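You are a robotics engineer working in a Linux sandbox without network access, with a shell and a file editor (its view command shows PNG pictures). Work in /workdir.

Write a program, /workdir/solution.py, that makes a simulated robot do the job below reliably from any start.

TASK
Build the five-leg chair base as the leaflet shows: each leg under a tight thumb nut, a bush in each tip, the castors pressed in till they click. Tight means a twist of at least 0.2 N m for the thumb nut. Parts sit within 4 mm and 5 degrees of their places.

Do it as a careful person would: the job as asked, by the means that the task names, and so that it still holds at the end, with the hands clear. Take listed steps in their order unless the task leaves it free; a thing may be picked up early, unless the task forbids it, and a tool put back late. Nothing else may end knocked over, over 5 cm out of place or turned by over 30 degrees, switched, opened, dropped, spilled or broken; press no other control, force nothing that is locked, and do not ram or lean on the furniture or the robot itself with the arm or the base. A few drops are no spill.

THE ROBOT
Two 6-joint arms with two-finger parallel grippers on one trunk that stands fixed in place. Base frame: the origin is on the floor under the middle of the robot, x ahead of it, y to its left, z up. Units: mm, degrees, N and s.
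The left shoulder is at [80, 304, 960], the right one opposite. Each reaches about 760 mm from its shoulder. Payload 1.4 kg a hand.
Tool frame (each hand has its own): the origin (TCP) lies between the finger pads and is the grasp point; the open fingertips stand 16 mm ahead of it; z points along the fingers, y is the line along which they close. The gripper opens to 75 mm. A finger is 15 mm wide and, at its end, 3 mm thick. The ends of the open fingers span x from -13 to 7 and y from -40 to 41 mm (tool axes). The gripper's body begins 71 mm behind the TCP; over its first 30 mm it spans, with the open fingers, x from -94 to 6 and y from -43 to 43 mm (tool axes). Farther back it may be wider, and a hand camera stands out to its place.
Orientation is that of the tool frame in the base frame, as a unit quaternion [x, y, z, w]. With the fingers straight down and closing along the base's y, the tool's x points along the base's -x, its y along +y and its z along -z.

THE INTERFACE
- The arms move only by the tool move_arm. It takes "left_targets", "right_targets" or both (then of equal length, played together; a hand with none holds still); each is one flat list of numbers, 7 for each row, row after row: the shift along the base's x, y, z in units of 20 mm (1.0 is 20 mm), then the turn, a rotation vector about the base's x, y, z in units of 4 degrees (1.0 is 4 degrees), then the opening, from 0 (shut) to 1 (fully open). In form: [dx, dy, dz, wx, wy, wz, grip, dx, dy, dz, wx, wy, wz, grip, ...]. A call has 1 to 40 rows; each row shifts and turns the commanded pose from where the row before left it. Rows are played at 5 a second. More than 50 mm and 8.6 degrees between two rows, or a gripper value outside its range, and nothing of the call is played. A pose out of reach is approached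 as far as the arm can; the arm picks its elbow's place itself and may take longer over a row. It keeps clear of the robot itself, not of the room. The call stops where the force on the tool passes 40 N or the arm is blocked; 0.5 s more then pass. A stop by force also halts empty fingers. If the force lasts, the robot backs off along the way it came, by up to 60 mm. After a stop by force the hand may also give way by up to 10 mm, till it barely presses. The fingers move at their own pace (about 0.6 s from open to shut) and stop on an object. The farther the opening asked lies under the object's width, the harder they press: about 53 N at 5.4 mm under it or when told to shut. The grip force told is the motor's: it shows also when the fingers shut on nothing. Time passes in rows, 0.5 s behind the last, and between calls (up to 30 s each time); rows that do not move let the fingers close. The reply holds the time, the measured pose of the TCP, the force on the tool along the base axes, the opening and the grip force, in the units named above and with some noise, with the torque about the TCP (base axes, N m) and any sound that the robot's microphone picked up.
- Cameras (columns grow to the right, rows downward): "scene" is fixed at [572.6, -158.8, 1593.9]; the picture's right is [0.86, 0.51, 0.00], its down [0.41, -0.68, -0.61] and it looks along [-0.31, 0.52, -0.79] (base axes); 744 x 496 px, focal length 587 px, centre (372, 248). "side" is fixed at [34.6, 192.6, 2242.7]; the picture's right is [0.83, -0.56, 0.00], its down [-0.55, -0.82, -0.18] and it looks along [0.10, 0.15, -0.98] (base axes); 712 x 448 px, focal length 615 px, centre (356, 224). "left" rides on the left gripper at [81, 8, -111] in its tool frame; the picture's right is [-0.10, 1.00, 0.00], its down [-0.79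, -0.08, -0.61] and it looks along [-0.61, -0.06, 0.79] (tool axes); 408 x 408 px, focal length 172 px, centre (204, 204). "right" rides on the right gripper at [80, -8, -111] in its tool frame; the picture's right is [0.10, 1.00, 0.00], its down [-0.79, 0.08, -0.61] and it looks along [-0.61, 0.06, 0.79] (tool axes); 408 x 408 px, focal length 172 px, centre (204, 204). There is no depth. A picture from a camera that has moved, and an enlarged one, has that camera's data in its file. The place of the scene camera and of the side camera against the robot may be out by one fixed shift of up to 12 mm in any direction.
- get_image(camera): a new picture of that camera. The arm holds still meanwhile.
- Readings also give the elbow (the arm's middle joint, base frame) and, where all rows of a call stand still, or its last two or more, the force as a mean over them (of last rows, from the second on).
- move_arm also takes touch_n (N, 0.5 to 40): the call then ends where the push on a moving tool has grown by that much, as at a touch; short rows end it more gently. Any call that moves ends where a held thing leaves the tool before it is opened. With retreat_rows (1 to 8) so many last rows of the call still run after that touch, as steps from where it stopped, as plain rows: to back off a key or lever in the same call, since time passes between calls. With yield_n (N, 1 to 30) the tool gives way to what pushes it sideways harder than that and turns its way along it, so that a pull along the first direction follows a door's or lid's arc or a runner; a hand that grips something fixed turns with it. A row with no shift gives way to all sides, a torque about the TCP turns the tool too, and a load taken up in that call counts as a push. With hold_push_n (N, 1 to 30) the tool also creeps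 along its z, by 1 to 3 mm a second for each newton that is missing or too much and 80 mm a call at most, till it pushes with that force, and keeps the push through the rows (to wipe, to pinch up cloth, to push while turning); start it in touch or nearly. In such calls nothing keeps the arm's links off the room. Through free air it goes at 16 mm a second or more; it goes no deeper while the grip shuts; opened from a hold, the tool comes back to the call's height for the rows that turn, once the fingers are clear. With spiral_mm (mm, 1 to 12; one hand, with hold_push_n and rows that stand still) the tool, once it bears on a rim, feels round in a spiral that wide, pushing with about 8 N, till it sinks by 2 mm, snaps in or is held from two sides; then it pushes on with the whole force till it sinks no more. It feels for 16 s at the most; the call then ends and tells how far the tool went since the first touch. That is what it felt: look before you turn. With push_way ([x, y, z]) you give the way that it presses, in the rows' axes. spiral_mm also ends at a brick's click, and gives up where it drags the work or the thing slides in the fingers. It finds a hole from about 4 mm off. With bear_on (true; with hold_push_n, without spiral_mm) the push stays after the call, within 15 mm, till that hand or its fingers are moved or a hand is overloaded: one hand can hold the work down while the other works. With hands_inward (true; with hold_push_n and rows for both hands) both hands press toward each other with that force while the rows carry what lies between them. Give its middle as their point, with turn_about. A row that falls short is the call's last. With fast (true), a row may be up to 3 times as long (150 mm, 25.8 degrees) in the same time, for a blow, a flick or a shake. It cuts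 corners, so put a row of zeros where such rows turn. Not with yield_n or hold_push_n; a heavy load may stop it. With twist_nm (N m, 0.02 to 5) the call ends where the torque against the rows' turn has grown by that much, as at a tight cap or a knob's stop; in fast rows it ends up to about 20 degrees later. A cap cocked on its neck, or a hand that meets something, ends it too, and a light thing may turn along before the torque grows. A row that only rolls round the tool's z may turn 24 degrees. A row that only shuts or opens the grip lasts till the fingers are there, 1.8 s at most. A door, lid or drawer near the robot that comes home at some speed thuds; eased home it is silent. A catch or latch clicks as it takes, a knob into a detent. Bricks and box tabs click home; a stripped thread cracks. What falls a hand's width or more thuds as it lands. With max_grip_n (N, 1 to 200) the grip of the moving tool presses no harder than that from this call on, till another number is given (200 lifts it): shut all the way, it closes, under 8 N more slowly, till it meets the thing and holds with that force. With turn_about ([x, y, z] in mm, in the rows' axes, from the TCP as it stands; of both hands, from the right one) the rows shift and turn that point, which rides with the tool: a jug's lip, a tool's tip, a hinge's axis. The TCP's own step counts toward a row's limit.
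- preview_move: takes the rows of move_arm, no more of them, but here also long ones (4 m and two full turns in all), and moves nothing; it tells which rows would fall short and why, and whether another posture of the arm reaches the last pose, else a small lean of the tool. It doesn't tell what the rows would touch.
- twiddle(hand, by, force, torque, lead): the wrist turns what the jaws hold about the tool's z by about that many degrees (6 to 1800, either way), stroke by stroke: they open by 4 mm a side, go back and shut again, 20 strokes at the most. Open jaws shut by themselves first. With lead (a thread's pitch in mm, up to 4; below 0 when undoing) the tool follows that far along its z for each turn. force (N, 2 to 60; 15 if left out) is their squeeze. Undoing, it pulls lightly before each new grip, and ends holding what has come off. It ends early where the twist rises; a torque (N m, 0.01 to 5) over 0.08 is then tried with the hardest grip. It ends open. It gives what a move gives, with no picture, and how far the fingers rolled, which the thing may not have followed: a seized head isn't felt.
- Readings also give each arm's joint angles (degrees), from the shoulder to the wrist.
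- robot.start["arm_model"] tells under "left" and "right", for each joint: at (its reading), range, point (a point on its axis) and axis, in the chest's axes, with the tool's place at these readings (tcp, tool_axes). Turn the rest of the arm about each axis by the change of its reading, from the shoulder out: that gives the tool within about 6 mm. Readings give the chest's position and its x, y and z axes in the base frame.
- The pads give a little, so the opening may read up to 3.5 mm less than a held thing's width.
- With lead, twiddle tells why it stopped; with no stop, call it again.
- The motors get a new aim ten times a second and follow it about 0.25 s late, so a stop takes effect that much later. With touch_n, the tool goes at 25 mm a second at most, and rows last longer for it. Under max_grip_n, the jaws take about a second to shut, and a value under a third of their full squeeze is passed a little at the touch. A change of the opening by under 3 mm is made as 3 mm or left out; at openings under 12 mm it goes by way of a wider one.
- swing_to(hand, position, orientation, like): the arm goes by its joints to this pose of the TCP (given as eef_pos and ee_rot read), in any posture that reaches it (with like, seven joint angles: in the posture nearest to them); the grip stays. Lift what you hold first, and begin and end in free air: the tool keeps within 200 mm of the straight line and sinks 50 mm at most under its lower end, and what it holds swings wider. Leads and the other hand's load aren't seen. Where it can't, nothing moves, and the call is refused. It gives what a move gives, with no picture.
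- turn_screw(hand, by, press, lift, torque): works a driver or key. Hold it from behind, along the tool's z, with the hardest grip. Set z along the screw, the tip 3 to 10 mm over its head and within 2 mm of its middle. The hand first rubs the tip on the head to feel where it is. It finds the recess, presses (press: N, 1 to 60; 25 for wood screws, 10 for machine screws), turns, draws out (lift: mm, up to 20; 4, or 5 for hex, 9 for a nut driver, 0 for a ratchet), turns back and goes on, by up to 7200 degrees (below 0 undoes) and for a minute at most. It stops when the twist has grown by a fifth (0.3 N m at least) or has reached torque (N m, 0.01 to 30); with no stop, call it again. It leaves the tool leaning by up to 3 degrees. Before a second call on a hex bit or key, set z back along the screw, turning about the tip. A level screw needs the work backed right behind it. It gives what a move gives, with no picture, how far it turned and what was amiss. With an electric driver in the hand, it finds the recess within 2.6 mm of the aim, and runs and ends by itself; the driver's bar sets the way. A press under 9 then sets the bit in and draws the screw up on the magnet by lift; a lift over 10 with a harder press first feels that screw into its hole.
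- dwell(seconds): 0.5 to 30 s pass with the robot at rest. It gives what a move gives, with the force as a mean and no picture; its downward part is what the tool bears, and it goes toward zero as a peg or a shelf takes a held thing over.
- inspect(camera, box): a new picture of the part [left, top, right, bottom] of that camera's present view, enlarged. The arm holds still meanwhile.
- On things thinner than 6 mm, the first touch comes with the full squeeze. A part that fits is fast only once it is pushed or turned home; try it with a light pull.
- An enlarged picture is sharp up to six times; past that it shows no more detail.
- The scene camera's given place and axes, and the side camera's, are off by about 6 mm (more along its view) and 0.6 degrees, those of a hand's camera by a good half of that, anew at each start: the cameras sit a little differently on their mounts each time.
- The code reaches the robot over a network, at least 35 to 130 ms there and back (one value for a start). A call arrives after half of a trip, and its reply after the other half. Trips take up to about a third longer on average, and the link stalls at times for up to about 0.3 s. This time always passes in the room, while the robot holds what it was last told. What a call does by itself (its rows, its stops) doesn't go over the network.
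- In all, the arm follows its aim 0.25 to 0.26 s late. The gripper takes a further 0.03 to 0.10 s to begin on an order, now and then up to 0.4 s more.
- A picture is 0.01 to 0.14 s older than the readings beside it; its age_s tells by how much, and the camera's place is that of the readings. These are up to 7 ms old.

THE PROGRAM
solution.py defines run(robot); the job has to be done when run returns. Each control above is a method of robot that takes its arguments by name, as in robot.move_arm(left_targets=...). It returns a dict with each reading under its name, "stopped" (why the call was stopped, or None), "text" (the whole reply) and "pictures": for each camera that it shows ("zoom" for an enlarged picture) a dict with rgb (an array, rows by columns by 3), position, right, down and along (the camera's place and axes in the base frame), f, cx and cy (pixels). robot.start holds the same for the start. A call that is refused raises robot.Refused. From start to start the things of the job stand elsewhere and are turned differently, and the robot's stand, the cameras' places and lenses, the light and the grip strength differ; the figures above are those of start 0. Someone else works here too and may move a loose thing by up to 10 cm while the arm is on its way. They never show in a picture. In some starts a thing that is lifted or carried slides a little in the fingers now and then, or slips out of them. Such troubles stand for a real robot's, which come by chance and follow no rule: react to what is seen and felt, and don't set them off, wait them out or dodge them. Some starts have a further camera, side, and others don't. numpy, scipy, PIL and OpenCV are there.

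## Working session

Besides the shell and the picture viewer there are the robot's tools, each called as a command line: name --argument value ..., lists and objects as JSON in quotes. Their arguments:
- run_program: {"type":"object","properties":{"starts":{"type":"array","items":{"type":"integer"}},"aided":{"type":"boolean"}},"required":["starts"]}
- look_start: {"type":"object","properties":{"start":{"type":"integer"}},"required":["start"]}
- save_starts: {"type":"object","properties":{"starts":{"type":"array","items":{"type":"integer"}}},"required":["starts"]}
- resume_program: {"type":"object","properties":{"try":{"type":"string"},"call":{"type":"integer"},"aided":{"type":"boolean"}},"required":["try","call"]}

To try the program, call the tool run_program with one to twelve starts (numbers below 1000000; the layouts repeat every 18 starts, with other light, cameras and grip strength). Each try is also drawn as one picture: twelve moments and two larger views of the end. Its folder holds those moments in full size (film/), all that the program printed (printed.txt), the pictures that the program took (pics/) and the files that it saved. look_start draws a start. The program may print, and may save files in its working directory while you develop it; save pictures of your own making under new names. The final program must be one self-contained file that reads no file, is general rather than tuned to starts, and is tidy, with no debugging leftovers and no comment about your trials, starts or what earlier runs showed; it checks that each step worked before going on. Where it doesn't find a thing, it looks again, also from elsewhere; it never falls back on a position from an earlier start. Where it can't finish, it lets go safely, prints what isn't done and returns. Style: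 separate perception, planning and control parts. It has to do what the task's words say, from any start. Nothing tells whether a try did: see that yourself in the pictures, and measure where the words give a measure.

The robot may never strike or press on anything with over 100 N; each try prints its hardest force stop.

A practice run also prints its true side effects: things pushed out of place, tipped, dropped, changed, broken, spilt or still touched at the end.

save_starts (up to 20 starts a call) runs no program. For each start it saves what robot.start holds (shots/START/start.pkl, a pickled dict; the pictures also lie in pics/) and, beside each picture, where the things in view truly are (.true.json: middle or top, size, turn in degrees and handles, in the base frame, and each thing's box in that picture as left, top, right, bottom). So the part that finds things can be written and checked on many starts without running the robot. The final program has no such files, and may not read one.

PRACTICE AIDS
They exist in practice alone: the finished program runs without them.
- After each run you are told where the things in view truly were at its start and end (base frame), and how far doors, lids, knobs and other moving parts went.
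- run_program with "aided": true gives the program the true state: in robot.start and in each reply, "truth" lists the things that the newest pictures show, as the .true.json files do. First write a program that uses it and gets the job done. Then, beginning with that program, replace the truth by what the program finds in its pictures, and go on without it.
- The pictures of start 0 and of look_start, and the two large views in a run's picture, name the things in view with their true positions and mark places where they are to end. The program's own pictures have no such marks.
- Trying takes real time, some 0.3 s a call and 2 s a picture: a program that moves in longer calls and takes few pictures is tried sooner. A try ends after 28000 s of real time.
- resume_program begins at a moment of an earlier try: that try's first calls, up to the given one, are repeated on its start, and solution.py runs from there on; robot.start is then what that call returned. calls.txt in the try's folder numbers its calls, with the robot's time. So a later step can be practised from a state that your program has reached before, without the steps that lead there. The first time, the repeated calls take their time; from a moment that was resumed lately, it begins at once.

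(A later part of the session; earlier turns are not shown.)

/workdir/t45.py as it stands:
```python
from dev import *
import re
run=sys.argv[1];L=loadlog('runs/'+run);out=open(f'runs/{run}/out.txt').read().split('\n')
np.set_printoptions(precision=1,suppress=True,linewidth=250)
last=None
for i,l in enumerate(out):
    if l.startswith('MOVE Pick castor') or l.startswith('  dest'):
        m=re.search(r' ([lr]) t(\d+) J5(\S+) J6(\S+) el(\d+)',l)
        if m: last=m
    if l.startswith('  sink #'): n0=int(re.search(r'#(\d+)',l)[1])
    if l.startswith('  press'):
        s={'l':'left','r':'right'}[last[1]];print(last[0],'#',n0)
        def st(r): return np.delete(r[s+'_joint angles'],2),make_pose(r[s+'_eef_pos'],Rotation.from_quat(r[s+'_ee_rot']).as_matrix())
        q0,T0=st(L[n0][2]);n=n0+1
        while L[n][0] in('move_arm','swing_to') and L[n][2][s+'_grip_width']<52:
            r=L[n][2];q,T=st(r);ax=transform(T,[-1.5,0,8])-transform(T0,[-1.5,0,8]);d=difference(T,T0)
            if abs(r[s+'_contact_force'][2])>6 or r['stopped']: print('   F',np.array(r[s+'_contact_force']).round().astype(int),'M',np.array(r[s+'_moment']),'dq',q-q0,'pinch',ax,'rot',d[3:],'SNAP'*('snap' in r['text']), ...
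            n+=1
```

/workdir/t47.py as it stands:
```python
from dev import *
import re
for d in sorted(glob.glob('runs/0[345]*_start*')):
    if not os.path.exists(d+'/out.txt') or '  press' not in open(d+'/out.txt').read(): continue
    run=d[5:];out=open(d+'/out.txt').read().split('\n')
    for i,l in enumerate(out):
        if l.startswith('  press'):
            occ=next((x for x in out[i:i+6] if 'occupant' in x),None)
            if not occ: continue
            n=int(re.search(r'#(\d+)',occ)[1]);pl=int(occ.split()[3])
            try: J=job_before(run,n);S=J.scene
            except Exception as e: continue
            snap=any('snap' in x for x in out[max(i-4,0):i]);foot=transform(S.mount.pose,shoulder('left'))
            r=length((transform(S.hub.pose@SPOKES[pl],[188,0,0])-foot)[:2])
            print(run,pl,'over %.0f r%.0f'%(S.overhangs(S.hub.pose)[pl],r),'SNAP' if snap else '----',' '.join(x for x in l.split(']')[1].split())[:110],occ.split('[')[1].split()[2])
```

```bash
cd /workdir; cat m/70_looking.py
```

```text
# =============================================================================
# Control: moving the cameras about and keeping the scene up to date
# =============================================================================

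PARKINGS = [{"left": 55, "right": -55}, {"left": 105, "right": -55}, {"left": 5, "right": -100}]
# Poses from which an arm learns its errors: reach, swing, height, roll, tilt, way of the tilt.
TOUR = [(340, 0, 210, 0, 0, 0), (380, 22, 160, -70, 0, 0), (400, -18, 160, 70, 0, 0), (440, 0, 140, 20, 30, 0),
        (360, 12, 160, -30, 25, -90), (300, -12, 190, 40, 20, 90), (450, 0, 120, -60, 0, 0),
        (560, -8, 170, 0, 35, 0), (330, 0, 120, 0, 0, 0)]
TILE = 300.0
CLOSE_REACHES = (10, 7, 5, 3, 2, 2)


def close_ups(kind, pose):
    """The middles and radii of the close looks that tell the pose of a part."""
    if kind == "leg":
        return [(transform(pose, [x, 0, LEG_HEIGHT / 2]), 34) for x in (LEG_HOLE, LEG_SOCKET)]
    return [(transform(pose, MIDDLES[kind]), SIZES[kind] + 12)]


class Workshop:
    """The robot with its arms and cameras, and what it knows of the scene."""

    def __init__(self, robot):
        pictures = robot.start["pictures"]
        self.robot = robot
        self.arms = {side: Arm(robot, side, pictures[side]) for side in MIRROR}
        self.fixed = {name: (Lens(picture), Camera(stated_camera_pose(picture)))
                      for name, picture in pictures.items() if name not in MIRROR}
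        self.parking, self.parked, self.scene = PARKINGS[0], set(), None

    # ---- getting about

    def travel(self, arm, tool, grip=None, rest=2):
        """Takes the tool to a pose by a free route, while the other arm keeps out of the way."""
        self.park(*[other for other in self.arms.values() if other is not arm])
        if arm.side in self.parked:
            self.parked.remove(arm.side)
            arm.anchor()            # a stop of the other arm sets the commands of both anew
        self._drive(arm, tool, grip, rest)

    def park(self, *arms):
        for arm in arms:
            if arm.side not in self.parked:
                self._drive(arm, hand_pose(arm.side, 240, self.parking[arm.side], 1010, tilt=5), None, 0)
                self.parked.add(arm.side)

    def _drive(self, arm, tool, grip, rest):
        arm.correction, arm.aim = np.eye(4), np.zeros(3)
        goal = arm.joints_for(tool)
        if self.scene is None:
            path = joint_line(arm.joints, goal)
        else:
            path = plan_route(arm.errors, arm.joints, goal, arm.points(), self.scene.relief())
        arm.go(path, grip, rest)

    # ---- first finding the work

    def fixed_view(self, name, picture=None):
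        """A view of a fixed camera in which the arms are hidden."""
        picture = picture or self.robot.get_image(camera=name)["pictures"][name]
        return self.hide_arms(View(picture, self.fixed[name][1]))

    def hide_arms(self, view, but=None):
        for arm in self.arms.values():
            for corners in arm_hulls(arm.errors.links(arm.joints)) * (arm is not but):
                view.hide(corners, 5)
        return view

    def locate(self):
        """Finds the hub, the board and the leaflet, parking the arms elsewhere if they hide them."""
        for self.parking in PARKINGS:
            self.parked.clear()
            self.park(*self.arms.values())
            views = [self.fixed_view(name) for name in self.fixed]
            found = [(view, *find_hub(view)) for view in views]
            view, hub, fit = max(found, key=lambda entry: entry[2].hits[entry[1]])
            if fit.support() > 0.6 and fit.seen[hub] > 250:
                board, fit = find_board(view, hub)
                if fit.support() > 0.5:
                    break
        else:
            raise Trouble("the hub and its board were not found")
        board.pose = board.pose @ turn_z(180 * (heading(board.pose[:3, 0]) ** 2 > 110 ** 2))
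        hub.pose = shift(z=board.position[2] - hub.position[2]) @ hub.pose
        for other in views:
            if other is not view:
                find_camera(other, [board, hub], loosely(15, 1.5) ** 2)
        self.scene = Scene(board, hub, find_leaflet(views, board))

    def calibrate(self, arm, target):
        """Learns an arm's errors from its camera's views of the board and the hub."""
        scene, good = self.scene, 0
        away = target - shoulder(arm.side)
        for number, (reach, swing, height, *turns) in enumerate(TOUR * 2):
            again = number >= len(TOUR)
            if again and good >= 7:
                break
            lean = np.clip((length(away[:2]) - 450) / 8, 0, 25) * (reach < 500)
            height += scene.level + 40 * again
            tool = hand_pose(arm.side, reach + 5 * lean, heading(away) + swing, height, *turns)
            tool = nudge(np.r_[0, 0, 0, lean * unit(np.cross(away, UP))], tool[:3, 3]) @ tool
            if scene.relief().gap(tool, arm.points(), 30) < 10:
                continue
            self.travel(arm, tool, FULL_OPENING, 3)
            good += self._sight(arm)
        if good < 4:
            raise Trouble(f"the {arm.side} hand's camera does not make out the board")

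    def _sight(self, arm):
        picture, errors, hub = arm.picture(), arm.errors, self.scene.hub
        view = View(picture, Camera(errors.mount()))
        fit = Fit([view], [Body("fingers", np.eye(4), finger_shape(arm.width))], {view.camera: loosely(6, 1)})
        if fit.support() > 0.7:
            errors.learn(np.full(6, np.nan), np.zeros(6), view.camera.pose, fit.covariance(view.camera))
        view, bodies, screens = arm.view(picture), [self.scene.board, hub], [self.scene.mount]
        self.hide_arms(view, but=arm)
        fit = find_camera(view, bodies, errors.camera_covariance(arm.joints, arm.sense), screens)
        if fit.support() < 0.5 or sum(fit.seen.values()) < 80:
            return False
        fit = Fit([view], bodies, {view.camera: loosely(5, 1), hub: sliding(0.5, 0.1)}, (4, 3, 2, 2), screens)
        errors.learn(arm.joints, arm.sense, view.camera.pose, fit.covariance(view.camera))
        return True

    def get_ready(self):
        self.locate()
        scene, (left, right) = self.scene, self.arms.values()
        self.calibrate(left, scene.hub.position)
        scene.mount.pose = left.errors.foot()
        scene.settle()
        right.errors.values[:3] = left.errors.values[:3]
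        self.calibrate(right, transform(scene.board.pose, [-60, -290, 0]))

    # ---- finding the parts

    def tiles(self):
        """Middles of squares that cover the board and the table round it, the likeliest first."""
        places = [(x, y, 0) for y in (-170, -450, 320, 80) for x in (180, -110)]
        return list(transform(self.scene.board.pose, places))

    def survey(self, centres, half=TILE / 2, distance=380.0, asides=(-17, 17), thorough=False):
        """Finds the loose parts in squares round the centres, from the fixed cameras and the nearer hand's."""
        views = []
        self.park(*self.arms.values())
        for centre, (name, (lens, camera)) in itertools.product(centres, self.fixed.items()):
            box = lens.box_round(transform(inverse(camera.pose), centre), 1.36 * half)
            if box:
                views.append(self.fixed_view(name, self.robot.inspect(camera=name, box=box)["pictures"]["zoom"]))
        for centre, aside in itertools.product(centres, asides):
            arm = min(self.arms.values(), key=lambda arm: length(centre - shoulder(arm.side)))
            tool = lookout(arm, centre, distance, aside, self.scene.relief())
            if tool is not None:
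                self.travel(arm, tool, FULL_OPENING)
                wide = self.observe(arm)[0]
                views.append(arm.look_at(centre, 1.15 * half, wide.camera) or wide)
        for centre in centres:
            find_parts(views, self.scene, centre, half, thorough)
        self.scene.drop_phantoms()
        self.scene.surveyed = True

    # ---- close looks

    def register(self, arm, views, free=None, screens=(), reaches=(8, 6, 4, 3, 2, 2)):
        """Fits the hand's camera and the free bodies to its views."""
        scene, free, camera = self.scene, free or {}, views[0].camera
        freedom = {camera: np.linalg.cholesky(arm.errors.camera_covariance(arm.joints, arm.sense)), **free}
        bodies, hub_before = list({body: None for body in [scene.board, scene.hub, *free]}), scene.hub.pose
        fit = Fit(views, bodies, freedom, reaches, [scene.mount, *scene.bodies(), *screens])
        scene.carry(scene.hub.pose @ inverse(hub_before), but=bodies)
        arm.correct(camera)
        return fit

    def observe(self, arm, free=None, spots=()):
        """Takes a wide view and close ones of the spots, and fits the camera and the free bodies to them."""
        views = arm.looks(spots)
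        self.register(arm, views[:1], free)
        if spots:
            self.register(arm, views, free, reaches=CLOSE_REACHES)
        return views

    def recheck(self, arm, part):
        """Looks at a loose part from close by and notes what is truly there; tells whether it is this part."""
        scene, before = self.scene, part.pose
        free = {part: sliding(4, 0 if stands(part.kind, part.pose) else 5)}
        views = self.observe(arm, free, [(middle(part), SIZES[part.kind] + 12)])
        views = views if part.kind == "leg" else views[-1:]
        scene.loose.remove(part)
        screens = [scene.mount, *scene.bodies()]
        found = refit(views, part, screens)
        if found.support < 0.7:
            floor = Relief(scene.level - BOARD_THICKNESS).plus([scene.board])
            place = transform(before, [LEG_HOLE, 0, 0] if part.kind == "leg" else MIDDLES[part.kind])
            other = identify(views, np.r_[place[:2], floor.top(place)], floor, screens)
            if other and other.merit > 1.15 * found.merit + 5:
                found = other
        if not believable(found, screens):
            return False
        if found.kind == part.kind:
            part.pose, part.merit, part.support = found.pose, max(part.merit, found.merit), found.support
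            found = part
        scene.loose.append(found)
        return found is part

    def measure_hold(self, arm, least_support=0.45, guesses=(), spots=()):
        """Notes how the part lies in the fingers; returns the views, with the part hidden in them."""
        kind, screens = arm.load.kind, self.scene.bodies()
        views = arm.looks(spots or close_ups(kind, arm.load_pose))
        part = held_part(views, kind, arm.tool, list(guesses) or [arm.hold], screens)
        if part.support < least_support:
            raise Trouble(f"the {kind} does not show in the fingers")
        if part.support > 0.45:
            arm.hold = inverse(arm.tool) @ part.pose
        return [view.without(Body(kind, arm.load_pose)) for view in views]

    # ---- looks at the hub and its seats

    def watch_seat(self, arm, kind, place):
        """Looks closely at a seat and at the part over it or in it, and corrects the arm's pose by that seat."""
        scene, seat = self.scene, self.scene.seat(kind, place)
        if arm.load:
            rim, spots = transform(seat, TIPS[kind]) + ENTRY[kind] * UP, close_ups(kind, arm.load_pose)
            if kind != "leg":
                spots = [((rim + arm.load_pose[:3, 3]) / 2 + 5 * UP * (kind in ROUND), 32)] + spots * (kind == "castor")
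            views, screens = self.measure_hold(arm, spots=spots), []
        else:
            views, screens = arm.looks(close_ups(kind, seat)), [Body(kind, seat)]
        self.register(arm, views[:1], {scene.hub: sliding(2, 1)}, screens)
        fit = self._fit_bearers(arm, views, kind, place, screens)
        bearer = scene.fitted[BEARERS[kind][-1], place] if BEARERS[kind] else scene.hub
        if max(fit.support(scene.hub), fit.support(bearer)) < 0.5:
            self.relocate_hub(arm)
            raise Trouble("the hub is not where it was")
        if arm.load and fit.seen[bearer] > 40 and fit.support(bearer) < 0.35:
            raise Trouble(f"the {bearer.kind} does not show under the {kind}")
        return views

    def _fit_bearers(self, arm, views, kind, place, screens):
        """Fits the hub and the parts that bear a seat; how far these lie off their places is put down to the arm."""
        scene, camera = self.scene, views[0].camera
        bearers = [scene.fitted[other, place] for other in BEARERS[kind]]
        on_hub = [inverse(scene.hub.pose) @ body.pose for body in bearers]
        searched = bearers and arm.load and len(views) > 1
        way = find_shift(views[1], bearers, []) if searched else np.zeros(3)
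        for body in bearers:
            body.pose = shift(*way) @ body.pose
        free = {scene.hub: sliding(2, 1), **{body: sliding(1.5, body.kind == "leg") for body in bearers}}
        fit = self.register(arm, views, free, screens, CLOSE_REACHES[2 * bool(searched):])
        found = scene.seat(kind, place)[:3, 3]
        for body, pose in zip(bearers, on_hub):
            body.pose = scene.hub.pose @ pose
        camera.pose = shift(*scene.seat(kind, place)[:3, 3] - found) @ camera.pose
        arm.correct(camera)
        return fit

    def examine(self, arm, kind, place):
        """Notes what the empty hand's camera shows in a seat: a fitted part, a loose one, or none."""
        scene, key = self.scene, (kind, place)
        scene.fitted.pop(key, None)
        scene.loose = [part for part in scene.loose if part.kind != kind or scene.place_under(kind, part.pose) != place]
        part = occupant(self.watch_seat(arm, kind, place), scene, kind, place)
        home = scene.is_home(kind, place, part.pose)
        if part.support < (0.4 if home and key in scene.fast else 0.55):
            return None
        if home and (key in scene.fast or kind in ("leg", "bush")):
            scene.fit(part, place)
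        else:
            scene.loose.append(part)
        return part

    def visit(self, kind, place):
        """Examines a seat from one side and, unless its part is home, from the other."""
        scene, arm = self.scene, self.arms["left"]
        if any((other, place) not in scene.fitted for other in BEARERS[kind]):
            return
        for aside in (22, -22):
            tool = lookout(arm, transform(scene.seat(kind, place), MIDDLES[kind]), 260, aside, scene.relief())
            if tool is not None:
                self.travel(arm, tool, FULL_OPENING)
                self.examine(arm, kind, place)
            if (kind, place) in scene.fitted:
                return
        if not any(scene.place_under(kind, part.pose) == place for part in scene.supply(kind)):
            scene.fast.discard((kind, place))
            if kind == "castor":
                self.visit("bush", place)

    def relocate_board(self):
        """Follows the board, if the fixed cameras show that it has been moved."""
        self.park(*self.arms.values())
        board, views = self.scene.board, [self.fixed_view(name) for name in self.fixed]
        x, y, turn = grid(*[np.arange(-60, 61, 6.0)] * 2, np.arange(-10, 10.1, 1.0))
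        found, fit = best_of(views, "board", board.pose @ shift(x, y) @ turn_z(turn), sliding(6, 1), 3,
                             self.scene.assembly() + self.scene.loose)
        if fit.support() > 0.5 and length(found.points() - board.points()).max() > 5:
            self.scene.move_board(found.pose)

    def relocate_hub(self, arm):
        """Finds the hub again from the hand above it, first near where it is thought to be."""
        scene, hub, view = self.scene, self.scene.hub, arm.look()
        for steps in (np.arange(-30, 31, 5.0), np.arange(-120, 121, 7.5)):
            x, y, turn = grid(steps, steps, np.arange(-35, 36, 1.5))
            poses = shift(x, y) @ hub.pose @ turn_z(turn)
            found, fit = best_of([view], "hub", poses, sliding(8, 3), 4, scene.loose)
            if fit.support() > (0.4 if scene.fitted else 0.55):
                scene.carry(found.pose @ inverse(hub.pose))
                return self.observe(arm, {hub: sliding(3, 2)})
        raise Trouble("the hub does not show")
```

```bash
cd /workdir; timeout 250 python t47.py 2>&1 | cut -c1-200
```

```text
034_start36 3 over -65 r204 SNAP 5/832.4 9/831.3 15/830.4 17/829.5 20/827.7 24/827.0 1.7
034_start36 1 over -7 r549 SNAP 6/847.5 10/844.9 10/842.9 12/842.4 17/841.3 1.1
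034_start39 0 over 8 r228 ---- 7/844.0 10/843.7 15/843.0 17/841.8 19/841.4 22/840.5 24/839.9 26/839.4 28/839.4 30/837.0 3.0
034_start39 0 over 8 r227 ---- 11/846.7 17/844.8 16/844.8 20/844.6 22/842.8 22/840.5 2.9
034_start39 0 over 8 r228 ---- 10/843.1 9/843.2 13/842.8 16/841.3 19/840.8 23/840.3 25/839.5 26/838.6 3.1
034_start42 3 over 7 r223 SNAP 5/843.8 10/843.1 13/842.8 16/841.8 19/841.1 20/841.1 2.1
041_start41 4 over -84 r585 SNAP 9/835.0 2/834.6 1/837.8 5/833.8 0/836.0 -2/836.3 1.2
044_start57 3 over -122 r433 SNAP 10/840.8 15/838.1 24/836.9 -2/842.1 1.1
044_start57 1 over -117 r352 ---- 10/832.4 17/831.3 23/828.8 29/824.6 36/823.5 6/832.0 1/833.0 7/831.3 1/832.3 -0/830.7 -1/831.2 -1/831.7 20.8
044_start57 1 over -117 r352 ---- 10/839.7 17/836.7 23/833.8 27/829.1 34/827.9 7/837.2 2/839.3 6/837.5 2/838.8 5/836.5 2/837.6 0/840.2 1.7
044_start59 2 over -114 r421 ---- 10/842.4 16/839.7 23/837.3 29/832.0 6/839.1 0/841.4 6/839.2 1/841.0 6/838.4 2/840.5 5/834.9 2/839.0 -1/842.6 1.8
044_start59 2 over -114 r421 SNAP 11/841.4 17/839.0 -3/840.8 1.4
044_start59 0 over -119 r374 SNAP 10/839.8 16/838.7 25/837.0 -2/840.4 0.8
044_start59 4 over -82 r565 ---- 9/845.1 0/837.2 -2/838.4 -3/838.9 13.5
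044_start59 4 over -81 r566 SNAP 9/833.0 18/830.3 5/832.5 1/834.9 5/832.5 -0/834.6 -3/835.0 0.8
044_start59 1 over 13 r229 SNAP 9/845.2 15/843.1 23/843.2 -1/844.1 1.2
044_start59 3 over -84 r586 SNAP 8/836.0 17/831.8 5/835.3 0/837.9 6/833.7 0/836.6 -1/836.9 0.9
044_start60 4 over -73 r582 SNAP 10/838.4 18/833.0 -1/841.1 0.8
044_start60 3 over -126 r411 SNAP 10/840.1 17/838.0 24/835.1 -3/840.8 0.4
044_start60 0 over -71 r570 SNAP 10/837.0 3/838.2 0/840.9 4/837.2 0/838.7 -2/839.0 1.3
044_start60 2 over 2 r226 ---- 9/838.8 14/837.0 21/835.7 27/834.0 32/831.2 38/827.1 6/828.8 0/829.9 6/822.9 2/824.2 -0/833.6 2.1
044_start60 2 over 2 r226 ---- 10/842.4 15/840.7 23/839.5 28/836.2 34/835.0 7/837.5 2/839.0 4/831.3 2/832.0 4/825.4 2/826.6 -0/835.6 2.1
044_start60 2 over 2 r226 SNAP 10/840.7 11/840.4 10/840.4 10/840.3 10/840.3 8/840.2 4/839.7 0/830.8 -1/830.6 -0.0
044_start61 0 over -130 r373 SNAP 9/840.3 15/837.7 22/835.0 28/829.4 34/826.8 8/836.4 2/838.9 4/830.3 1/831.6 -4/832.7 1.0
044_start61 2 over -134 r409 SNAP 11/843.7 16/840.7 25/838.2 2/844.6 1.4
044_start61 4 over -69 r560 ---- 10/848.2 15/842.7 5/844.9 1/847.3 6/839.5 2/845.4 6/837.3 1/842.3 4/832.8 4/842.7 4/827.4 5/841.5 7/819.7 5/83 15.7
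044_start61 4 over -68 r561 SNAP 9/840.6 16/836.2 -0/843.7 -0.6
044_start61 3 over -65 r577 ---- 7/848.3 1/847.1 -1/848.8 3/843.1 -2/844.5 2/840.3 -1/844.2 6/839.1 1/843.9 2/830.7 5/843.7 5/825.3 5/842.6 3/8 6.6
044_start64 2 over -122 r400 ---- 7/823.5 -3/829.2 7.0
044_start68 4 over -127 r428 SNAP 9/844.4 15/841.2 24/838.4 -2/846.1 1.4
044_start68 2 over -145 r363 ---- 1/824.4 -5/832.7 6.1
044_start68 2 over -145 r363 SNAP 10/842.8 15/840.7 22/836.6 28/831.9 -1/844.3 1.4
044_start68 3 over -6 r229 ---- 9/843.8 13/841.5 19/839.7 26/837.0 32/834.1 39/832.7 10/838.0 2/840.7 6/833.5 3/835.8 -0/839.7 2.2
044_start68 3 over -6 r229 ---- 9/844.4 15/842.2 21/840.7 26/838.3 32/835.2 37/831.9 9/836.3 3/838.6 6/829.7 1/832.0 -0/838.5 2.6
044_start68 3 over -6 r229 SNAP 10/849.3 16/846.2 17/844.9 17/844.6 17/844.6 14/846.2 11/847.1 3/845.2 -1/845.3 1.1
050_start57 2 over -109 r407 ---- 9/842.2 16/839.3 24/837.2 -0/844.4 2.2
050_start57 2 over -109 r407 ---- 10/841.8 19/838.4 -0/844.4 1.5
050_start57 2 over -109 r407 ---- 12/842.3 18/839.7 24/837.2 -0/844.4 2.3
050_start57 2 over -110 r407 SNAP 10/844.6 16/841.9 23/839.1 -0/846.1 1.1
050_start57 0 over -100 r345 ---- 9/842.2 15/840.2 23/837.3 1/843.6 1.8
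050_start57 0 over -101 r345 ---- 12/843.8 16/841.1 1/845.7 3.0
050_start57 0 over -101 r345 ---- 10/841.7 15/839.4 23/836.8 28/832.3 0/844.1 1.4
050_start57 0 over -101 r345 ---- 9/840.3 16/837.8 24/834.8 28/830.1 -0/841.6 2.3
050_start57 0 over -102 r346 SNAP 10/836.5 16/834.8 24/832.0 28/827.7 0/837.5 1.3
050_start57 4 over -97 r539 SNAP 11/840.0 17/836.2 5/840.1 1/841.9 -2/842.1 0.6
050_start57 3 over -92 r564 SNAP 8/841.0 18/836.8 -0/843.7 0.7
050_start57 1 over 24 r246 ---- 9/838.7 15/837.1 18/831.7 25/829.9 32/829.0 9/832.3 4/838.5 8/833.9 4/838.5 8/837.7 3/838.9 -0/841.1 2.2
050_start57 1 over 25 r245 ---- 10/843.4 15/841.3 17/836.5 0/844.2 1.9
```

```bash
cd /workdir; grep -n "def overhangs" -A14 m/45_scene.py; grep -n "def hub_shape" -A28 m/20_models.py; grep -n "BOARD_HALF\|SOCKET_RADIUS\|STUD_RADIUS" m/20_models.py | head
```

```text
92:    def overhangs(self, hubs):
93-        """How far each socket lies beyond the board's edge, for one or many poses of the hub."""
94-        sockets = transform(inverse(self.board.pose) @ hubs, transform(SPOKES, [SOCKET_RADIUS, 0, 0]))
95-        return (abs(sockets[..., :2]) - BOARD_HALF).max(-1)
96-
97-    def open_places(self, kind):
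98-        """The places that lack a part of this kind and have what must be there before it."""
99-        before = ORDER[:ORDER.index(kind)]
100-        return [place for place in PLACES if (kind, place) not in self.fitted
101-                and all((other, place) in self.fitted for other in before)]
102-
103-    def missing(self, kind):
104-        """How many parts of this kind are nowhere known."""
105-        return len(PLACES) - sum(body.kind == kind for body in self.bodies())
106-
111:def hub_shape():
112-    """The hub on its star-shaped jig; the origin lies under its middle."""
113-    shape = Shape()
114-    for k in range(5):
115-        shape.frame = turn_z(72 * k)
116-        shape.block((30, 200), (-22, 22), (4, 15))
117-        shape.box((172.4, 197.7), (-18.7, 18.7), (15, 25.5), (5, 6, 2))
118-        shape.block((30, 87.5), (-16.6, 16.6), (15, CHANNEL_FLOOR))
119-        for z in (15, CHANNEL_FLOOR):
120-            shape.line([87.5, -16.6, z], [87.5, 16.6, z], 5)
121-        for side in (-1, 1):
122-            shape.block((34, 87.5), sorted((13.1 * side, 16.6 * side)), (CHANNEL_FLOOR, 38))
123-            for z in (4.3, 15):
124-                shape.line([50, 21.9 * side, z], [200, 21.9 * side, z], 10)
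125-            shape.line([45, 16.6 * side, 15], [87.5, 16.6 * side, 15], 5)
126-            shape.line([34, 16.6 * side, 38], [87.5, 16.6 * side, 38], 7)
127-            shape.line([87.5, 16.6 * side, 15], [87.5, 16.6 * side, 38], 3)
128-        shape.rod(STUD_RADIUS, (CHANNEL_FLOOR, STUD_TOP - 1), 3.9)
129-        shape.outline(STUD_RADIUS, (CHANNEL_FLOOR, STUD_TOP - 2), 3.9, 7)
130-        shape.circle(STUD_RADIUS, STUD_TOP, 2.95, 6)
131-        shape.circle(0, CHANNEL_FLOOR - 0.3, 46, 3, (22, 50))
132-    shape.frame = np.eye(4)
133-    shape.rod(0, (0, 15), 56)
134-    shape.rod(0, (15, CHANNEL_FLOOR), 46)
135-    shape.rod(0, (CHANNEL_FLOOR, 47.4), 29.5)
136-    shape.circles(0, [(47.4, 29.5, 36), (47.4, 25.2, 36)])
137-    return shape
138-
139-
6:BOARD_HALF = np.array([205.0, 450.0])
11:STUD_RADIUS = 58.0          # from the middle of the hub
17:SOCKET_RADIUS = STUD_RADIUS - LEG_HOLE + LEG_SOCKET
99:    x, y = BOARD_HALF
128:        shape.rod(STUD_RADIUS, (CHANNEL_FLOOR, STUD_TOP - 1), 3.9)
129:        shape.outline(STUD_RADIUS, (CHANNEL_FLOOR, STUD_TOP - 2), 3.9, 7)
130:        shape.circle(STUD_RADIUS, STUD_TOP, 2.95, 6)
232:    shape.block((-300, 300), (BOARD_HALF[1] + 25, 900), (0, 55))
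```

```bash
cd /workdir; python t45.py 044_start60 | tail -32 | cut -c1-210; python t45.py 044_start68 | tail -34 | cut -c1-210
```

```text
   F [ 1 -1 17] M [ 0.  0. -0.] dq [ 0.   0.3  0.3 -0.3 -0.5  0. ] pinch [-2.2 -0.8 -3.5] rot [-0.2  0.5 -0. ]  
   F [-3  2 24] M [-0.2 -0.2 -0.1] dq [-0.1  0.5  0.6  0.  -0.4 -0.2] pinch [-4.1  2.  -6.4] rot [ 0.3  1.1 -0.1] SNAP 
 l t30 J5+13 J6+27 el52 # 1155
   F [ 5  0 10] M [-0.  -0.1 -0.1] dq [0.1 0.1 0.2 0.1 0.  0. ] pinch [-1.5 -0.4 -2.8] rot [-0.   0.5  0. ]  
   F [-1  0  3] M [ 0.1 -0.2  0. ] dq [ 0.1 -0.1  0.7 -1.2  0.5  0. ] pinch [ 1.8  1.2 -1.5] rot [ 0.5 -0.5  0.2]  [2.29, 0.12, 17.04]
   F [ 0 -1  4] M [ 0.1 -0.2  0.1] dq [ 0.  -0.2  0.9 -0.9  0.4  0. ] pinch [-0.8  1.4 -2.6] rot [ 0.4 -0.   0.2] SNAP [-2.72, -1.1, 22.71]
 l t0 J5-2 J6+49 el133 # 1370
   F [-2  0  9] M [-0.  0. -0.] dq [  6.8   3.4  -3.8   0.4   0.2 -43. ] pinch [-0.6  1.7 -1.4] rot [ -0.1  -1.3 -49.6]  
   F [ 1  0 14] M [0.  0.2 0. ] dq [  6.8   3.6  -3.5   0.3   0.1 -43. ] pinch [-2.6  2.1 -3.2] rot [ -0.3  -0.9 -49.8]  
   F [ 0  0 21] M [ 0.1  0.2 -0. ] dq [  6.9   4.   -3.4   0.2   0.1 -43. ] pinch [-4.   1.8 -4.5] rot [ -0.5  -0.6 -49.8]  
   F [ 1 -1 27] M [0.1 0.2 0. ] dq [  6.8   4.1  -2.9   0.1   0.1 -43. ] pinch [-7.   2.5 -6.2] rot [ -0.6   0.  -49.7]  
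   F [ 2  0 32] M [ 0.1  0.2 -0.1] dq [  6.9   4.8  -2.9   0.1   0.1 -43. ] pinch [-9.1  2.2 -9. ] rot [ -0.8   0.7 -49.8]  
   F [ 5 -1 38] M [ 0.1  0.4 -0.1] dq [  6.9   5.2  -2.2  -0.8   0.1 -43. ] pinch [-10.4   2.4 -13.1] rot [ -0.9   0.9 -49.8]  
   F [1 0 6] M [ 0.   0.1 -0. ] dq [  6.9   4.9  -2.5  -1.2  -0.1 -43. ] pinch [ -6.5   1.7 -11.4] rot [ -0.8  -0.2 -49.7]  [5.65, -0.31, 35.34]
   F [2 0 6] M [-0.2  0.1 -0. ] dq [  6.8   5.9  -1.8  -2.   -0.2 -43. ] pinch [-10.3   1.7 -17.3] rot [ -1.2   0.7 -49.7]  [4.07, -0.32, 38.59]
 l t0 J5-2 J6+6 el130 # 1420
   F [ 1 -1 10] M [ 0.1  0.  -0.1] dq [0.1 0.  0.  0.  0.2 0.1] pinch [-0.3  0.3 -0.2] rot [ 0.2 -0.  -0.1]  
   F [ 1  0 15] M [ 0.2  0.2 -0.1] dq [ 0.2  0.2  0.3 -0.1  0.2  0.1] pinch [-2.3  0.2 -1.9] rot [ 0.2  0.5 -0.1]  
   F [ 2  0 23] M [ 0.1  0.2 -0.1] dq [ 0.3  0.4  0.5 -0.2  0.1  0.1] pinch [-3.6 -0.1 -3.1] rot [ 0.2  0.8 -0.2]  
   F [ 1  0 28] M [ 0.1  0.1 -0.1] dq [ 0.2  1.   0.8 -0.2  0.2  0.1] pinch [-7.1  0.5 -6.4] rot [ 0.4  1.6 -0.1]  
   F [ 4 -1 34] M [ 0.1  0.3 -0.1] dq [ 0.1  1.3  0.9 -0.3  0.2  0.1] pinch [-7.9  1.2 -7.6] rot [ 0.4  1.9 -0. ]  
   F [2 0 7] M [0.1 0.1 0. ] dq [ 0.2  1.1  0.2 -0.3  0.   0.1] pinch [-3.2 -0.2 -5.1] rot [ 0.1  1.1 -0. ]  [4.28, -1.89, 37.31]
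   F [ 1 -1  4] M [-0.1  0.   0. ] dq [ 0.1  2.   1.  -1.6 -0.2 -0.1] pinch [ -4.7  -0.3 -11.3] rot [-0.   1.5 -0.1]  [3.58, -2.87, 38.74]
   F [1 0 4] M [-0.1  0.1  0.1] dq [ 0.1  2.8  1.9 -2.6 -0.3 -0.2] pinch [ -8.5  -0.  -17.2] rot [-0.1  2.2 -0.3]  [4.86, 0.04, 36.95]
 l t22 J5+1 J6+6 el150 # 1471
   F [ 2 -2 10] M [0.1 0.  0. ] dq [0.  0.  0.  0.3 0.  0. ] pinch [-1.7  0.5 -0.4] rot [ 0.1  0.2 -0.1]  
   F [ 2 -1 11] M [ 0.2 -0.   0.1] dq [0.  0.  0.1 0.4 0.  0. ] pinch [-2.5  0.8 -0.7] rot [ 0.1  0.5 -0.1]  
   F [ 4 -2 10] M [ 0.2 -0.   0. ] dq [0.  0.  0.1 0.4 0.  0. ] pinch [-2.8  0.8 -0.7] rot [ 0.1  0.5 -0.1]  
   F [ 3 -1 10] M [0.2 0.  0.1] dq [0.  0.  0.1 0.4 0.  0. ] pinch [-2.8  0.8 -0.8] rot [ 0.1  0.5 -0.1]  
   F [ 4 -1 10] M [ 0.2 -0.   0. ] dq [0.  0.  0.1 0.4 0.  0. ] pinch [-2.9  0.8 -0.8] rot [ 0.1  0.6 -0.1]  
   F [ 5 -1  8] M [ 0.2 -0.   0. ] dq [0.1 0.  0.1 0.3 0.  0. ] pinch [-2.5  0.4 -0.9] rot [ 0.2  0.5 -0.2]  
   F [ 7 -1  0] M [-0.1  0.  -0.1] dq [ 0.   4.  -0.7 -1.4 -0.4 -0.1] pinch [  1.3  -1.1 -10.4] rot [-0.   2.  -0.3]  
   F [-2  3 24] M [-0.5  0.  -0. ] dq [-0.5 -0.3  2.6 -5.3  3.7 33.8] pinch [-6.  -1.8 -8.7] rot [  0.5   2.7 -34.2] SNAP 
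 l t10 J5+11 J6+85 el103 # 1301
 l t20 J5+21 J6+91 el102 # 1351
   F [-1  0 10] M [ 0.1  0.  -0.1] dq [ 0.1  0.2  0.1  0.1 -0.2  0. ] pinch [-1.5 -1.7 -1.9] rot [-0.3  0.4 -0.1]  
   F [ 1  0 15] M [ 0.1  0.2 -0.1] dq [-0.1  0.4  0.3 -0.1 -0.3 -0.1] pinch [-2.6 -1.  -4. ] rot [-0.5  0.7  0.1]  
   F [ 0  1 22] M [ 0.1  0.2 -0.1] dq [-0.1  0.9  0.6 -0.3 -0.1  0.1] pinch [-4.9 -0.4 -8.1] rot [-0.3  1.1  0.2]  
   F [ 3  1 28] M [0.4 0.4 0. ] dq [-0.1  1.6  0.6 -0.2 -0.6  0.2] pinch [ -6.1  -2.7 -12.9] rot [-1.1  1.7  0.3] SNAP 
 l t0 J5+2 J6-36 el129 # 1398
   F [ 2 -1  9] M [0.1 0.2 0.1] dq [-8.2  1.1 -1.1  0.  -0.3 47.7] pinch [-2.5  1.8 -1.6] rot [-4.   0.4 55.7]  
   F [ 0 -1 13] M [0.1 0.1 0.1] dq [-8.3  1.5 -1.  -0.1 -0.5 47.7] pinch [-4.2  2.  -3.9] rot [-3.8  0.9 55.9]  
   F [ 2 -1 19] M [0.1 0.5 0.1] dq [-8.1  1.7 -0.7 -0.2 -0.6 47.8] pinch [-5.9  1.5 -5.7] rot [-3.6  1.3 55.8]  
   F [ 0  0 26] M [0.2 0.6 0. ] dq [-8.2  1.9 -0.2 -0.5 -0.9 47.8] pinch [-9.3  1.8 -8.4] rot [-3.5  1.9 55.9]  
   F [ 4  0 32] M [0.2 0.6 0. ] dq [-8.4  2.6 -0.1 -0.6 -1.3 47.9] pinch [-11.    1.9 -11.3] rot [-3.2  2.6 56.1]  
   F [ 5  1 39] M [0.4 0.8 0.1] dq [-8.5  3.   0.  -0.8 -1.7 47.8] pinch [-11.5   1.6 -12.7] rot [-3.2  3.  56.2]  
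   F [ 2  0 10] M [0.2 0.3 0. ] dq [-8.7  2.4 -1.  -0.1 -1.4 47.7] pinch [-5.8  1.5 -7.4] rot [-3.8  2.2 56.3]  [3.26, 1.59, 37.69]
   F [2 2 6] M [0.1 0.2 0. ] dq [-9.1  3.  -0.4 -1.3 -1.9 47.8] pinch [ -6.5   1.8 -11.9] rot [-4.   2.6 56.8]  [4.92, 0.56, 38.42]
 l t0 J5+2 J6+12 el128 # 1439
   F [-1  0  9] M [ 0.2  0.1 -0. ] dq [ 0.1  0.1  0.1 -0.1 -0.1  0.1] pinch [-0.2 -0.7 -0.5] rot [-0.1  0.1 -0.1]  
   F [ 1  1 15] M [0.3 0.3 0.1] dq [ 0.1  0.4  0.5 -0.3 -0.4  0. ] pinch [-2.5 -0.3 -2.7] rot [-0.2  0.6 -0. ]  
   F [ 1  0 21] M [0.3 0.5 0.1] dq [ 0.1  0.5  0.7 -0.6 -0.5  0.1] pinch [-3.3 -0.8 -4.2] rot [-0.3  0.7 -0. ]  
   F [ 0  0 26] M [0.3 0.5 0.1] dq [-0.2  0.8  1.2 -0.8 -1.1  0.1] pinch [-6.  -0.5 -6.6] rot [-0.6  1.3  0.2]  
   F [ 3  0 32] M [0.3 0.6 0.1] dq [-0.1  1.4  1.3 -1.  -1.2  0.2] pinch [-8.2 -0.5 -9.8] rot [-0.6  2.   0.1]  
   F [ 4  0 37] M [0.4 0.9 0.1] dq [-0.2  2.2  1.4 -1.3 -1.7  0.2] pinch [ -8.9  -0.9 -13.1] rot [-0.8  2.7  0.3]  
   F [2 0 9] M [0.1 0.3 0. ] dq [-0.5  1.7  0.7 -1.1 -1.7  0.1] pinch [-3.7 -1.4 -8.7] rot [-1.2  1.7  0.5]  [5.23, -0.39, 36.52]
   F [2 1 6] M [0.1 0.2 0. ] dq [-1.1  2.6  1.5 -2.3 -2.5  0.2] pinch [ -5.8  -1.2 -15.3] rot [-1.8  2.4  1.2]  [4.33, 0.2, 38.42]
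 l t20 J5+7 J6+13 el147 # 1480
   F [ 0  1 10] M [ 0.2  0.  -0.1] dq [ 0.5  0.1 -0.2  0.9  0.4  3.6] pinch [-3.  -2.3 -0.6] rot [-0.8  0.8  2.9]  
   F [ 0  1 16] M [ 0.3  0.3 -0. ] dq [ 0.5  0.5  0.   1.3 -0.1  3.8] pinch [-7.5 -2.6 -3.8] rot [-0.8  2.   2.9]  
   F [ 1 -1 17] M [0.3 0.2 0. ] dq [ 0.4  0.8  0.1  1.3 -0.3  3.8] pinch [-8.5 -2.1 -5.1] rot [-0.8  2.4  3. ]  
   F [ 2 -1 17] M [0.3 0.2 0. ] dq [ 0.4  0.8  0.1  1.3 -0.4  3.8] pinch [-8.9 -2.1 -5.4] rot [-0.8  2.5  3. ]  
   F [ 1 -2 17] M [0.2 0.2 0. ] dq [ 0.4  0.8  0.1  1.3 -0.4  3.8] pinch [-8.9 -2.1 -5.4] rot [-0.8  2.5  3. ]  
   F [ 5 -4 14] M [ 0.3  0.3 -0. ] dq [ 0.2  0.5  0.1  1.4 -0.4  3.6] pinch [-7.7 -1.7 -3.8] rot [-1.   2.2  2.9]  
   F [ 7 -2 11] M [ 0.7  0.2 -0.1] dq [ 0.4  0.5 -0.1  0.7 -0.4  3.3] pinch [-5.  -3.8 -2.8] rot [-1.1  1.5  2.3] SNAP 
   F [ 1 -2  3] M [0.  0.2 0. ] dq [-0.1  2.  -0.7 -0.1  0.7  2.3] pinch [ 1.2  0.  -4.7] rot [0.1 1.  2.4]  
```

```bash
cd /workdir; sed -n 1,30p m/20_models.py; cat t46.py; ls shots | head -50 | tr '\n' ' '; ls shots/0 shots/0/pics; grep -h "^hub" runs/044*/out.txt runs/050*/out.txt | cut -c1-330
```

```text
# =============================================================================
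# Models of the parts
# =============================================================================

BOARD_HALF = np.array([205.0, 450.0])
BOARD_THICKNESS = 9.0
RACK_HEIGHT = 25.0
RACK_HOLES = [(-165.0 + 76 * k, -380.0, RACK_HEIGHT) for k in range(5)]
PEGS = [(-165.0 + 76 * k, -310.0, 0.0) for k in range(5)]
STUD_RADIUS = 58.0          # from the middle of the hub
STUD_TOP = 60.0
PAD_RADIUS = 185.0
CHANNEL_FLOOR = 26.0
LEG_HEIGHT = 22.0
LEG_HOLE, LEG_SOCKET = -60.7, 69.3
SOCKET_RADIUS = STUD_RADIUS - LEG_HOLE + LEG_SOCKET
NUT_COLLAR, NUT_HEIGHT = 6.0, 16.0
BUSH_BODY, BUSH_HEIGHT = 16.0, 22.0
CASTOR_STEM = 21.2
CASTOR_AXLE = np.array([16.8, 0.0, 30.7])
WHEEL_RADIUS, WHEEL_FACE = 24.9, 24.4


class Shape:
    """Solids of a part, and the edges by which it shows in a picture.

    A solid is a pose, half sizes and a flag: a box, or a cylinder along z.
    An outline is the pair of lines at which the side of a cylinder turns away.
    """
from dev import *
for n in (115,134,1483):
    J=undump(f'runs/050_start57/ck_{n}.pkl');S=J.scene;S.settle()
    foot=transform(S.mount.pose,shoulder('left'))
    print(n,'hub',S.hub.position,heading(S.hub.pose[:3,0]),'board',S.board.position,'foot',foot,'goal',hub_goal(S))
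    print(' sockets',length((transform(S.hub.pose,transform(SPOKES,[188,0,0]))-foot)[:,:2]),'over',S.overhangs(S.hub.pose),hub_costs(S,S.hub.pose[None]))
J=undump(f'runs/050_start57/ck_115.pkl');S=J.scene;S.settle()
xs=np.arange(-60,13,6.);print('   ',xs)
for y in np.arange(-60,100,12.): print(y,hub_costs(S,shift(xs,y)@S.hub.pose).round())
0 1 10 11 12 13 14 15 16 17 18 19 2 20 21 22 23 24 25 26 27 28 29 3 30 31 32 33 34 35 4 5 6 7 8 9 shots/0:
pics
start.pkl

shots/0/pics:
000_left.json
000_left.png
000_left.true.json
000_right.json
000_right.png
000_right.true.json
000_scene.json
000_scene.png
000_scene.true.json
000_side.json
000_side.png
000_side.true.json
hub [-42.0 18.0 0.0] [-40.9 14.8 -0.0 0.0 0.0 0.9] 3,-0/500,803 13,-7/499,803 13,-10/495,803 15,-9/491,803 14,-10/488,803 17,-8/486,803 14,-11/477,803 13,-9/467,803 16,-10/458,803 2,-2/460,803 1,-1/459,803
hub [-48.0 48.0 0.0] [-43.7 43.5 0.0 0.0 0.0 -0.7] 1,-0/498,799 15,-8/497,799 16,-9/496,799 16,-9/492,799 16,-8/488,799 15,-8/484,799 16,-10/480,799 14,-9/474,799 16,-8/468,799 15,-9/464,799 14,-9/459,799 11,-9/453,799 3,-1/455,799 1,-1/455,799
hub [-36.0 18.0 0.0] [-32.0 15.2 0.0 0.0 0.0 -0.3] 0,0/500,801 15,-8/498,802 14,-10/495,801 16,-10/491,802 16,-9/487,802 16,-10/483,802 15,-9/479,802 15,-10/476,802 16,-10/472,802 16,-10/469,802 14,-8/464,801 2,-2/466,801 1,-2/467,801
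hub [-24.0 12.0 0.0] [-27.2 11.4 -0.0 0.0 0.0 0.6] 1,0/498,806 12,-7/496,807 16,-9/493,807 15,-9/481,807 14,-9/468,806 2,-3/470,806 2,-2/470,806
hub [-18.0 6.0 0.0] [-12.4 3.1 0.0 0.0 0.0 0.0] 1,0/501,810 15,-6/500,812 16,-9/496,812 15,-10/487,812 1,-4/489,811 0,-2/489,810
hub [-30.0 12.0 0.0] [-24.3 9.6 -0.0 0.0 0.0 -3.0] 4,0/501,810 13,-6/500,812 15,-9/496,811 16,-9/493,811 15,-8/489,811 15,-9/485,811 15,-8/481,811 15,-10/477,811 13,-9/473,811 3,-2/475,811 3,-1/475,811
hub [-54.0 42.0 0.0] [-55.2 42.2 0.0 0.0 0.0 1.3] 0,1/499,802 16,-6/499,803 15,-8/497,803 14,-9/490,803 14,-8/482,803 14,-8/472,803 15,-8/462,803 13,-9/452,803 14,-8/443,803 1,-2/444,803 2,-1/444,802
hub [18.0 0.0 0.0] [41.5 4.3 -0.0 0.0 0.0 0.2] 2,-0/319,795 15,-2/321,796 14,-2/322,796 18,-5/323,796 21,-6/324,796 21,-7/324,796 21,-8/325,796 26,-7/326,796 21,-9/365,797 2,0/360,795 0,0/360,795
```

```bash
cd /workdir; cat dev.py; cat m/45_scene.py
```

```text
import glob,pickle,numpy as np,cv2,os,json,sys
from PIL import Image
_src=''.join(open(f).read() for f in sorted(glob.glob('/workdir/m/*.py')))+'\n'+open('/workdir/devrun.py').read()
_f='/workdir/v/_all.py';open(_f,'w').write(_src)
exec(compile(_src,_f,'exec'))
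P=print
def save(ims,name='a',gamma=1,cols=99):
    rows=[side_by_side(ims[k:k+cols]) for k in range(0,len(ims),cols)];w=max(r.shape[1] for r in rows)
    im=np.vstack([np.pad(r,((0,0),(0,w-r.shape[1]),(0,0))) for r in rows])
    Image.fromarray((255*(im/255.)**gamma).astype(np.uint8)).save(f'/workdir/v/{name}.png')
def rundir(start,run='*'): return sorted(glob.glob(f'/workdir/runs/{run}_start{start}'))[-1]
def loadlog(run): return pickle.load(open(run+'/log.pkl','rb'))
def rd(f): return np.array(Image.open(f).convert('RGB'))
def truth_of(s):
    T={}
    for f in glob.glob(f'/workdir/shots/{s%18}/pics/*.true.json')+glob.glob(f'/workdir/shots/{s%18+18}/pics/*.true.json'):
        for t in json.load(open(f))['things']: T[(t['name'],tuple(t['centre']))]=t
    return list(T.values())
def start_of(s): return pickle.load(open(f'/workdir/shots/{s}/start.pkl','rb'))
_cams={}
def mkview(d):
    v=View(d,_cams.setdefault(d['pose'].tobytes(),Camera(d['pose'])));v.hidden=d['hidden'];return v
def tiles_of(s):
    W,out=undump(sorted(glob.glob(f'/workdir/runs/*_start{s}/tiles.pkl'))[-1]);W.scene.settle();return W,out
_idx={};_logs={}
def pic(run,n):
    d=f'/workdir/runs/{run}'
    if run not in _idx:
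        _logs[run]=loadlog(d);_idx[run]=[(f,json.load(open(f))) for f in glob.glob(d+'/pics/*.json') if 'true' not in f]
    base=0 if _logs[run][0][2]['time_s']<1 else min(int(f.split('ck_')[1][:-4]) for f in glob.glob(d+'/ck_*'))
    name,p=list(_logs[run][n-base][2]['pictures'].items())[0]
    f=min(_idx[run],key=lambda e:abs(np.array(e[1]['position'])-p['position']).sum()+abs(e[1]['f']-p['f'])+abs(e[1]['cx']-p['cx'])+abs(e[1]['cy']-p['cy'])+50*abs(e[1].get('age_s',0)-p.get('age_s',0)))[0]
    return dict(p,rgb=rd(f[:-4]+'png'))
def job_before(run,n):
    k=max(k for k in(int(f.split('ck_')[1][:-4]) for f in glob.glob(f'/workdir/runs/{run}/ck_*')) if k<=n)
    J=undump(f'/workdir/runs/{run}/ck_{k}.pkl');J.scene.settle();return J
def views_at(run,n,side='left',J=None):
    "the views of the observation that ended at call n, with the arm as it was"
    J=J or job_before(run,n);pic(run,n);L=_logs[run];m=n
    base=0 if L[0][2]['time_s']<1 else min(int(f.split('ck_')[1][:-4]) for f in glob.glob(f'/workdir/runs/{run}/ck_*'))
    while L[m-base][0]!='get_image': m-=1
    side=L[m-base][1]['camera'];arm=J.shop.arms[side];k=m
    while 'left_eef_pos' not in L[k-base][2]: k-=1
    arm.take_readings(L[k-base][2]);arm.correction=np.eye(4)
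    w=arm.view(pic(run,m));return J,arm,[w]+[arm.view(pic(run,k),w.camera) for k in range(m+1,n+1)]


# =============================================================================
# Perception: what is known of the work place
# =============================================================================

PLACES = range(5)
SPOKES = turn_z(72.0 * np.array(PLACES))
BEARERS = {"leg": (), "nut": (), "bush": ("leg",), "castor": ("leg", "bush")}
# The point of a part that meets the stud or enters the hole first.
TIPS = {"leg": np.array([LEG_HOLE, 0, 0]), "nut": np.zeros(3), "bush": np.zeros(3), "castor": -CASTOR_STEM * UP}
# How far above its seat a part meets the stud or the rim.
ENTRY = {"leg": STUD_TOP - CHANNEL_FLOOR, "nut": STUD_TOP - CHANNEL_FLOOR - LEG_HEIGHT, "bush": BUSH_BODY,
         "castor": CASTOR_STEM}
# How far a part in its seat may be shifted along and turned about the axes at its tip.
PLAY = {"leg": [0.7, 0.7, 1, 0.5, 0.5, 1.5], "nut": [0.6, 0.6, 2, 0.5, 0.5, 0], "bush": [0.6, 0.6, 2, 1, 1, 0],
        "castor": [0.6, 0.6, 2, 1, 1, 5]}


class Scene:
    """The fixtures, the parts that lie about, and those that are fitted (by kind and place)."""

    def __init__(self, board, hub, leaflet):
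        self.board, self.hub, self.leaflet = board, hub, leaflet
        self.mount = Body("mount", np.eye(4))
        self.loose, self.fitted = [], {}
        self.fast = set()           # the nuts that were felt tight and the castors that clicked
        self.askew = set()          # the castors that would not be swivelled outward
        self.surveyed = False
        self.settle()

    @property
    def level(self):
        return self.board.position[2]

    def settle(self):
        """Maps the things that do not move."""
        self.ground = Relief(self.level - BOARD_THICKNESS).plus(
            [self.board, self.leaflet, self.mount, Body("offside", self.board.pose)])

    def assembly(self):
        return [self.hub, *self.fitted.values()]

    def bodies(self):
        return [self.board, *self.assembly(), *self.loose]

    def relief(self, without=()):
        """The heights of all but the given bodies; before the survey, all lies under a blanket."""
        relief = self.ground.plus([body for body in self.assembly() + self.loose if body not in without])
        if not self.surveyed:
            relief.heights = np.maximum(relief.heights, self.level + 90)
        return relief

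    def seat(self, kind, place):
        """The pose in which a part of this kind is to end at that place."""
        spoke = self.hub.pose @ SPOKES[place]
        if kind == "leg":
            return spoke @ shift(STUD_RADIUS - LEG_HOLE, 0, CHANNEL_FLOOR)
        if kind == "nut":
            return spoke @ shift(STUD_RADIUS, 0, CHANNEL_FLOOR + LEG_HEIGHT)
        if kind == "bush":
            return self.fitted["leg", place].pose @ shift(LEG_SOCKET, 0, LEG_HEIGHT - BUSH_BODY)
        return shift(*self.fitted["bush", place].position + BUSH_HEIGHT * UP) @ turn_z(heading(spoke[:3, 0]))

    def offset(self, kind, place, pose):
        """Where the tip of a part with this pose is, from where it is to end."""
        return transform(pose, TIPS[kind]) - transform(self.seat(kind, place), TIPS[kind])

    def swing(self, kind, place, pose):
        """How far a part with this pose is turned about the upright from its seat; a round one never is."""
        return (kind not in ROUND) * wrap(heading(pose[:3, 0]) - heading(self.seat(kind, place)[:3, 0]))

    def is_home(self, kind, place, pose):
        turns = angle_between(pose[:3, 2], UP), self.swing(kind, place, pose) * ((kind, place) not in self.askew)
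        return length(self.offset(kind, place, pose)) < 2.6 and np.hypot(*turns) < 3.5

    def fit(self, part, place):
        """Notes a part as fitted, with the swing with which it was seen as far as its seat allows."""
        seat, swing = self.seat(part.kind, place), self.swing(part.kind, place, part.pose)
        swing = np.clip(swing, -1.5, 1.5) if part.kind == "leg" else swing
        part.pose = about_upright(transform(seat, TIPS[part.kind]), swing) @ seat
        self.fitted[part.kind, place] = part

    def place_under(self, kind, pose):
        """The open place in whose seat a part with this pose stands, if there is one."""
        for place in self.open_places(kind):
            offset = self.offset(kind, place, pose)
            if length(offset[:2]) < 3.5 and offset[2] < ENTRY[kind] + 2 and pose[2, 2] > 0.97:
                return place
        return None

    def overhangs(self, hubs):
        """How far each socket lies beyond the board's edge, for one or many poses of the hub."""
        sockets = transform(inverse(self.board.pose) @ hubs, transform(SPOKES, [SOCKET_RADIUS, 0, 0]))
        return (abs(sockets[..., :2]) - BOARD_HALF).max(-1)

    def open_places(self, kind):
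        """The places that lack a part of this kind and have what must be there before it."""
        before = ORDER[:ORDER.index(kind)]
        return [place for place in PLACES if (kind, place) not in self.fitted
                and all((other, place) in self.fitted for other in before)]

    def missing(self, kind):
        """How many parts of this kind are nowhere known."""
        return len(PLACES) - sum(body.kind == kind for body in self.bodies())

    def supply(self, kind):
        """The loose parts of a kind; of too many, the most clearly seen."""
        parts = sorted((part for part in self.loose if part.kind == kind), key=lambda part: -part.merit)
        return parts[:len(parts) + self.missing(kind)]

    def drop_phantoms(self):
        """Forgets faintly seen parts of which there would be too many."""
        self.loose = [part for part in self.loose if part.support > 0.72 or part in self.supply(part.kind)]

    def carry(self, motion, but=()):
        """Moves the hub and all that is fitted to it."""
        for body in self.assembly():
            if body not in but:
                body.pose = motion @ body.pose

    def move_board(self, pose):
        """Gives the board another pose, and takes along all that is on it."""
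        motion, on_board = pose @ inverse(self.board.pose), Relief(0.0).plus([self.board])
        for body in [self.board] + [part for part in self.loose if on_board.top(middle(part)) > 0]:
            body.pose = motion @ body.pose
        self.carry(motion)
        self.settle()


def occupant(views, scene, kind, place):
    """The part of this kind that best explains the views of a seat, be it home or not."""
    seat = scene.seat(kind, place)
    tip, poses = transform(seat, TIPS[kind]), seat[None]
    if kind == "leg":
        yaw, pitch = grid(np.arange(-30, 31, 3.0), np.arange(0, 10, 3.0))
        poses = about_upright(tip, yaw) @ seat @ shift(LEG_SOCKET) @ turn_y(pitch) @ shift(-LEG_SOCKET)
    if kind == "castor":
        poses = about_upright(tip, np.arange(0, 360, 6.0)) @ seat
    rough = best_rated(views[1:] or views, kind, poses, np.outer(np.arange(0, ENTRY[kind] + 1, 1.5), UP))
    home, *others = (fit_part(views if kind == "leg" else views[1:] or views, kind, pose,
                              hinged(pose @ shift(*TIPS[kind]), pose[:3, 3], PLAY[kind]), scene.bodies())
                     for pose in (seat, *rough))
    other = most_telling(others)
    return other if other.merit > home.merit + 6 else home
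```

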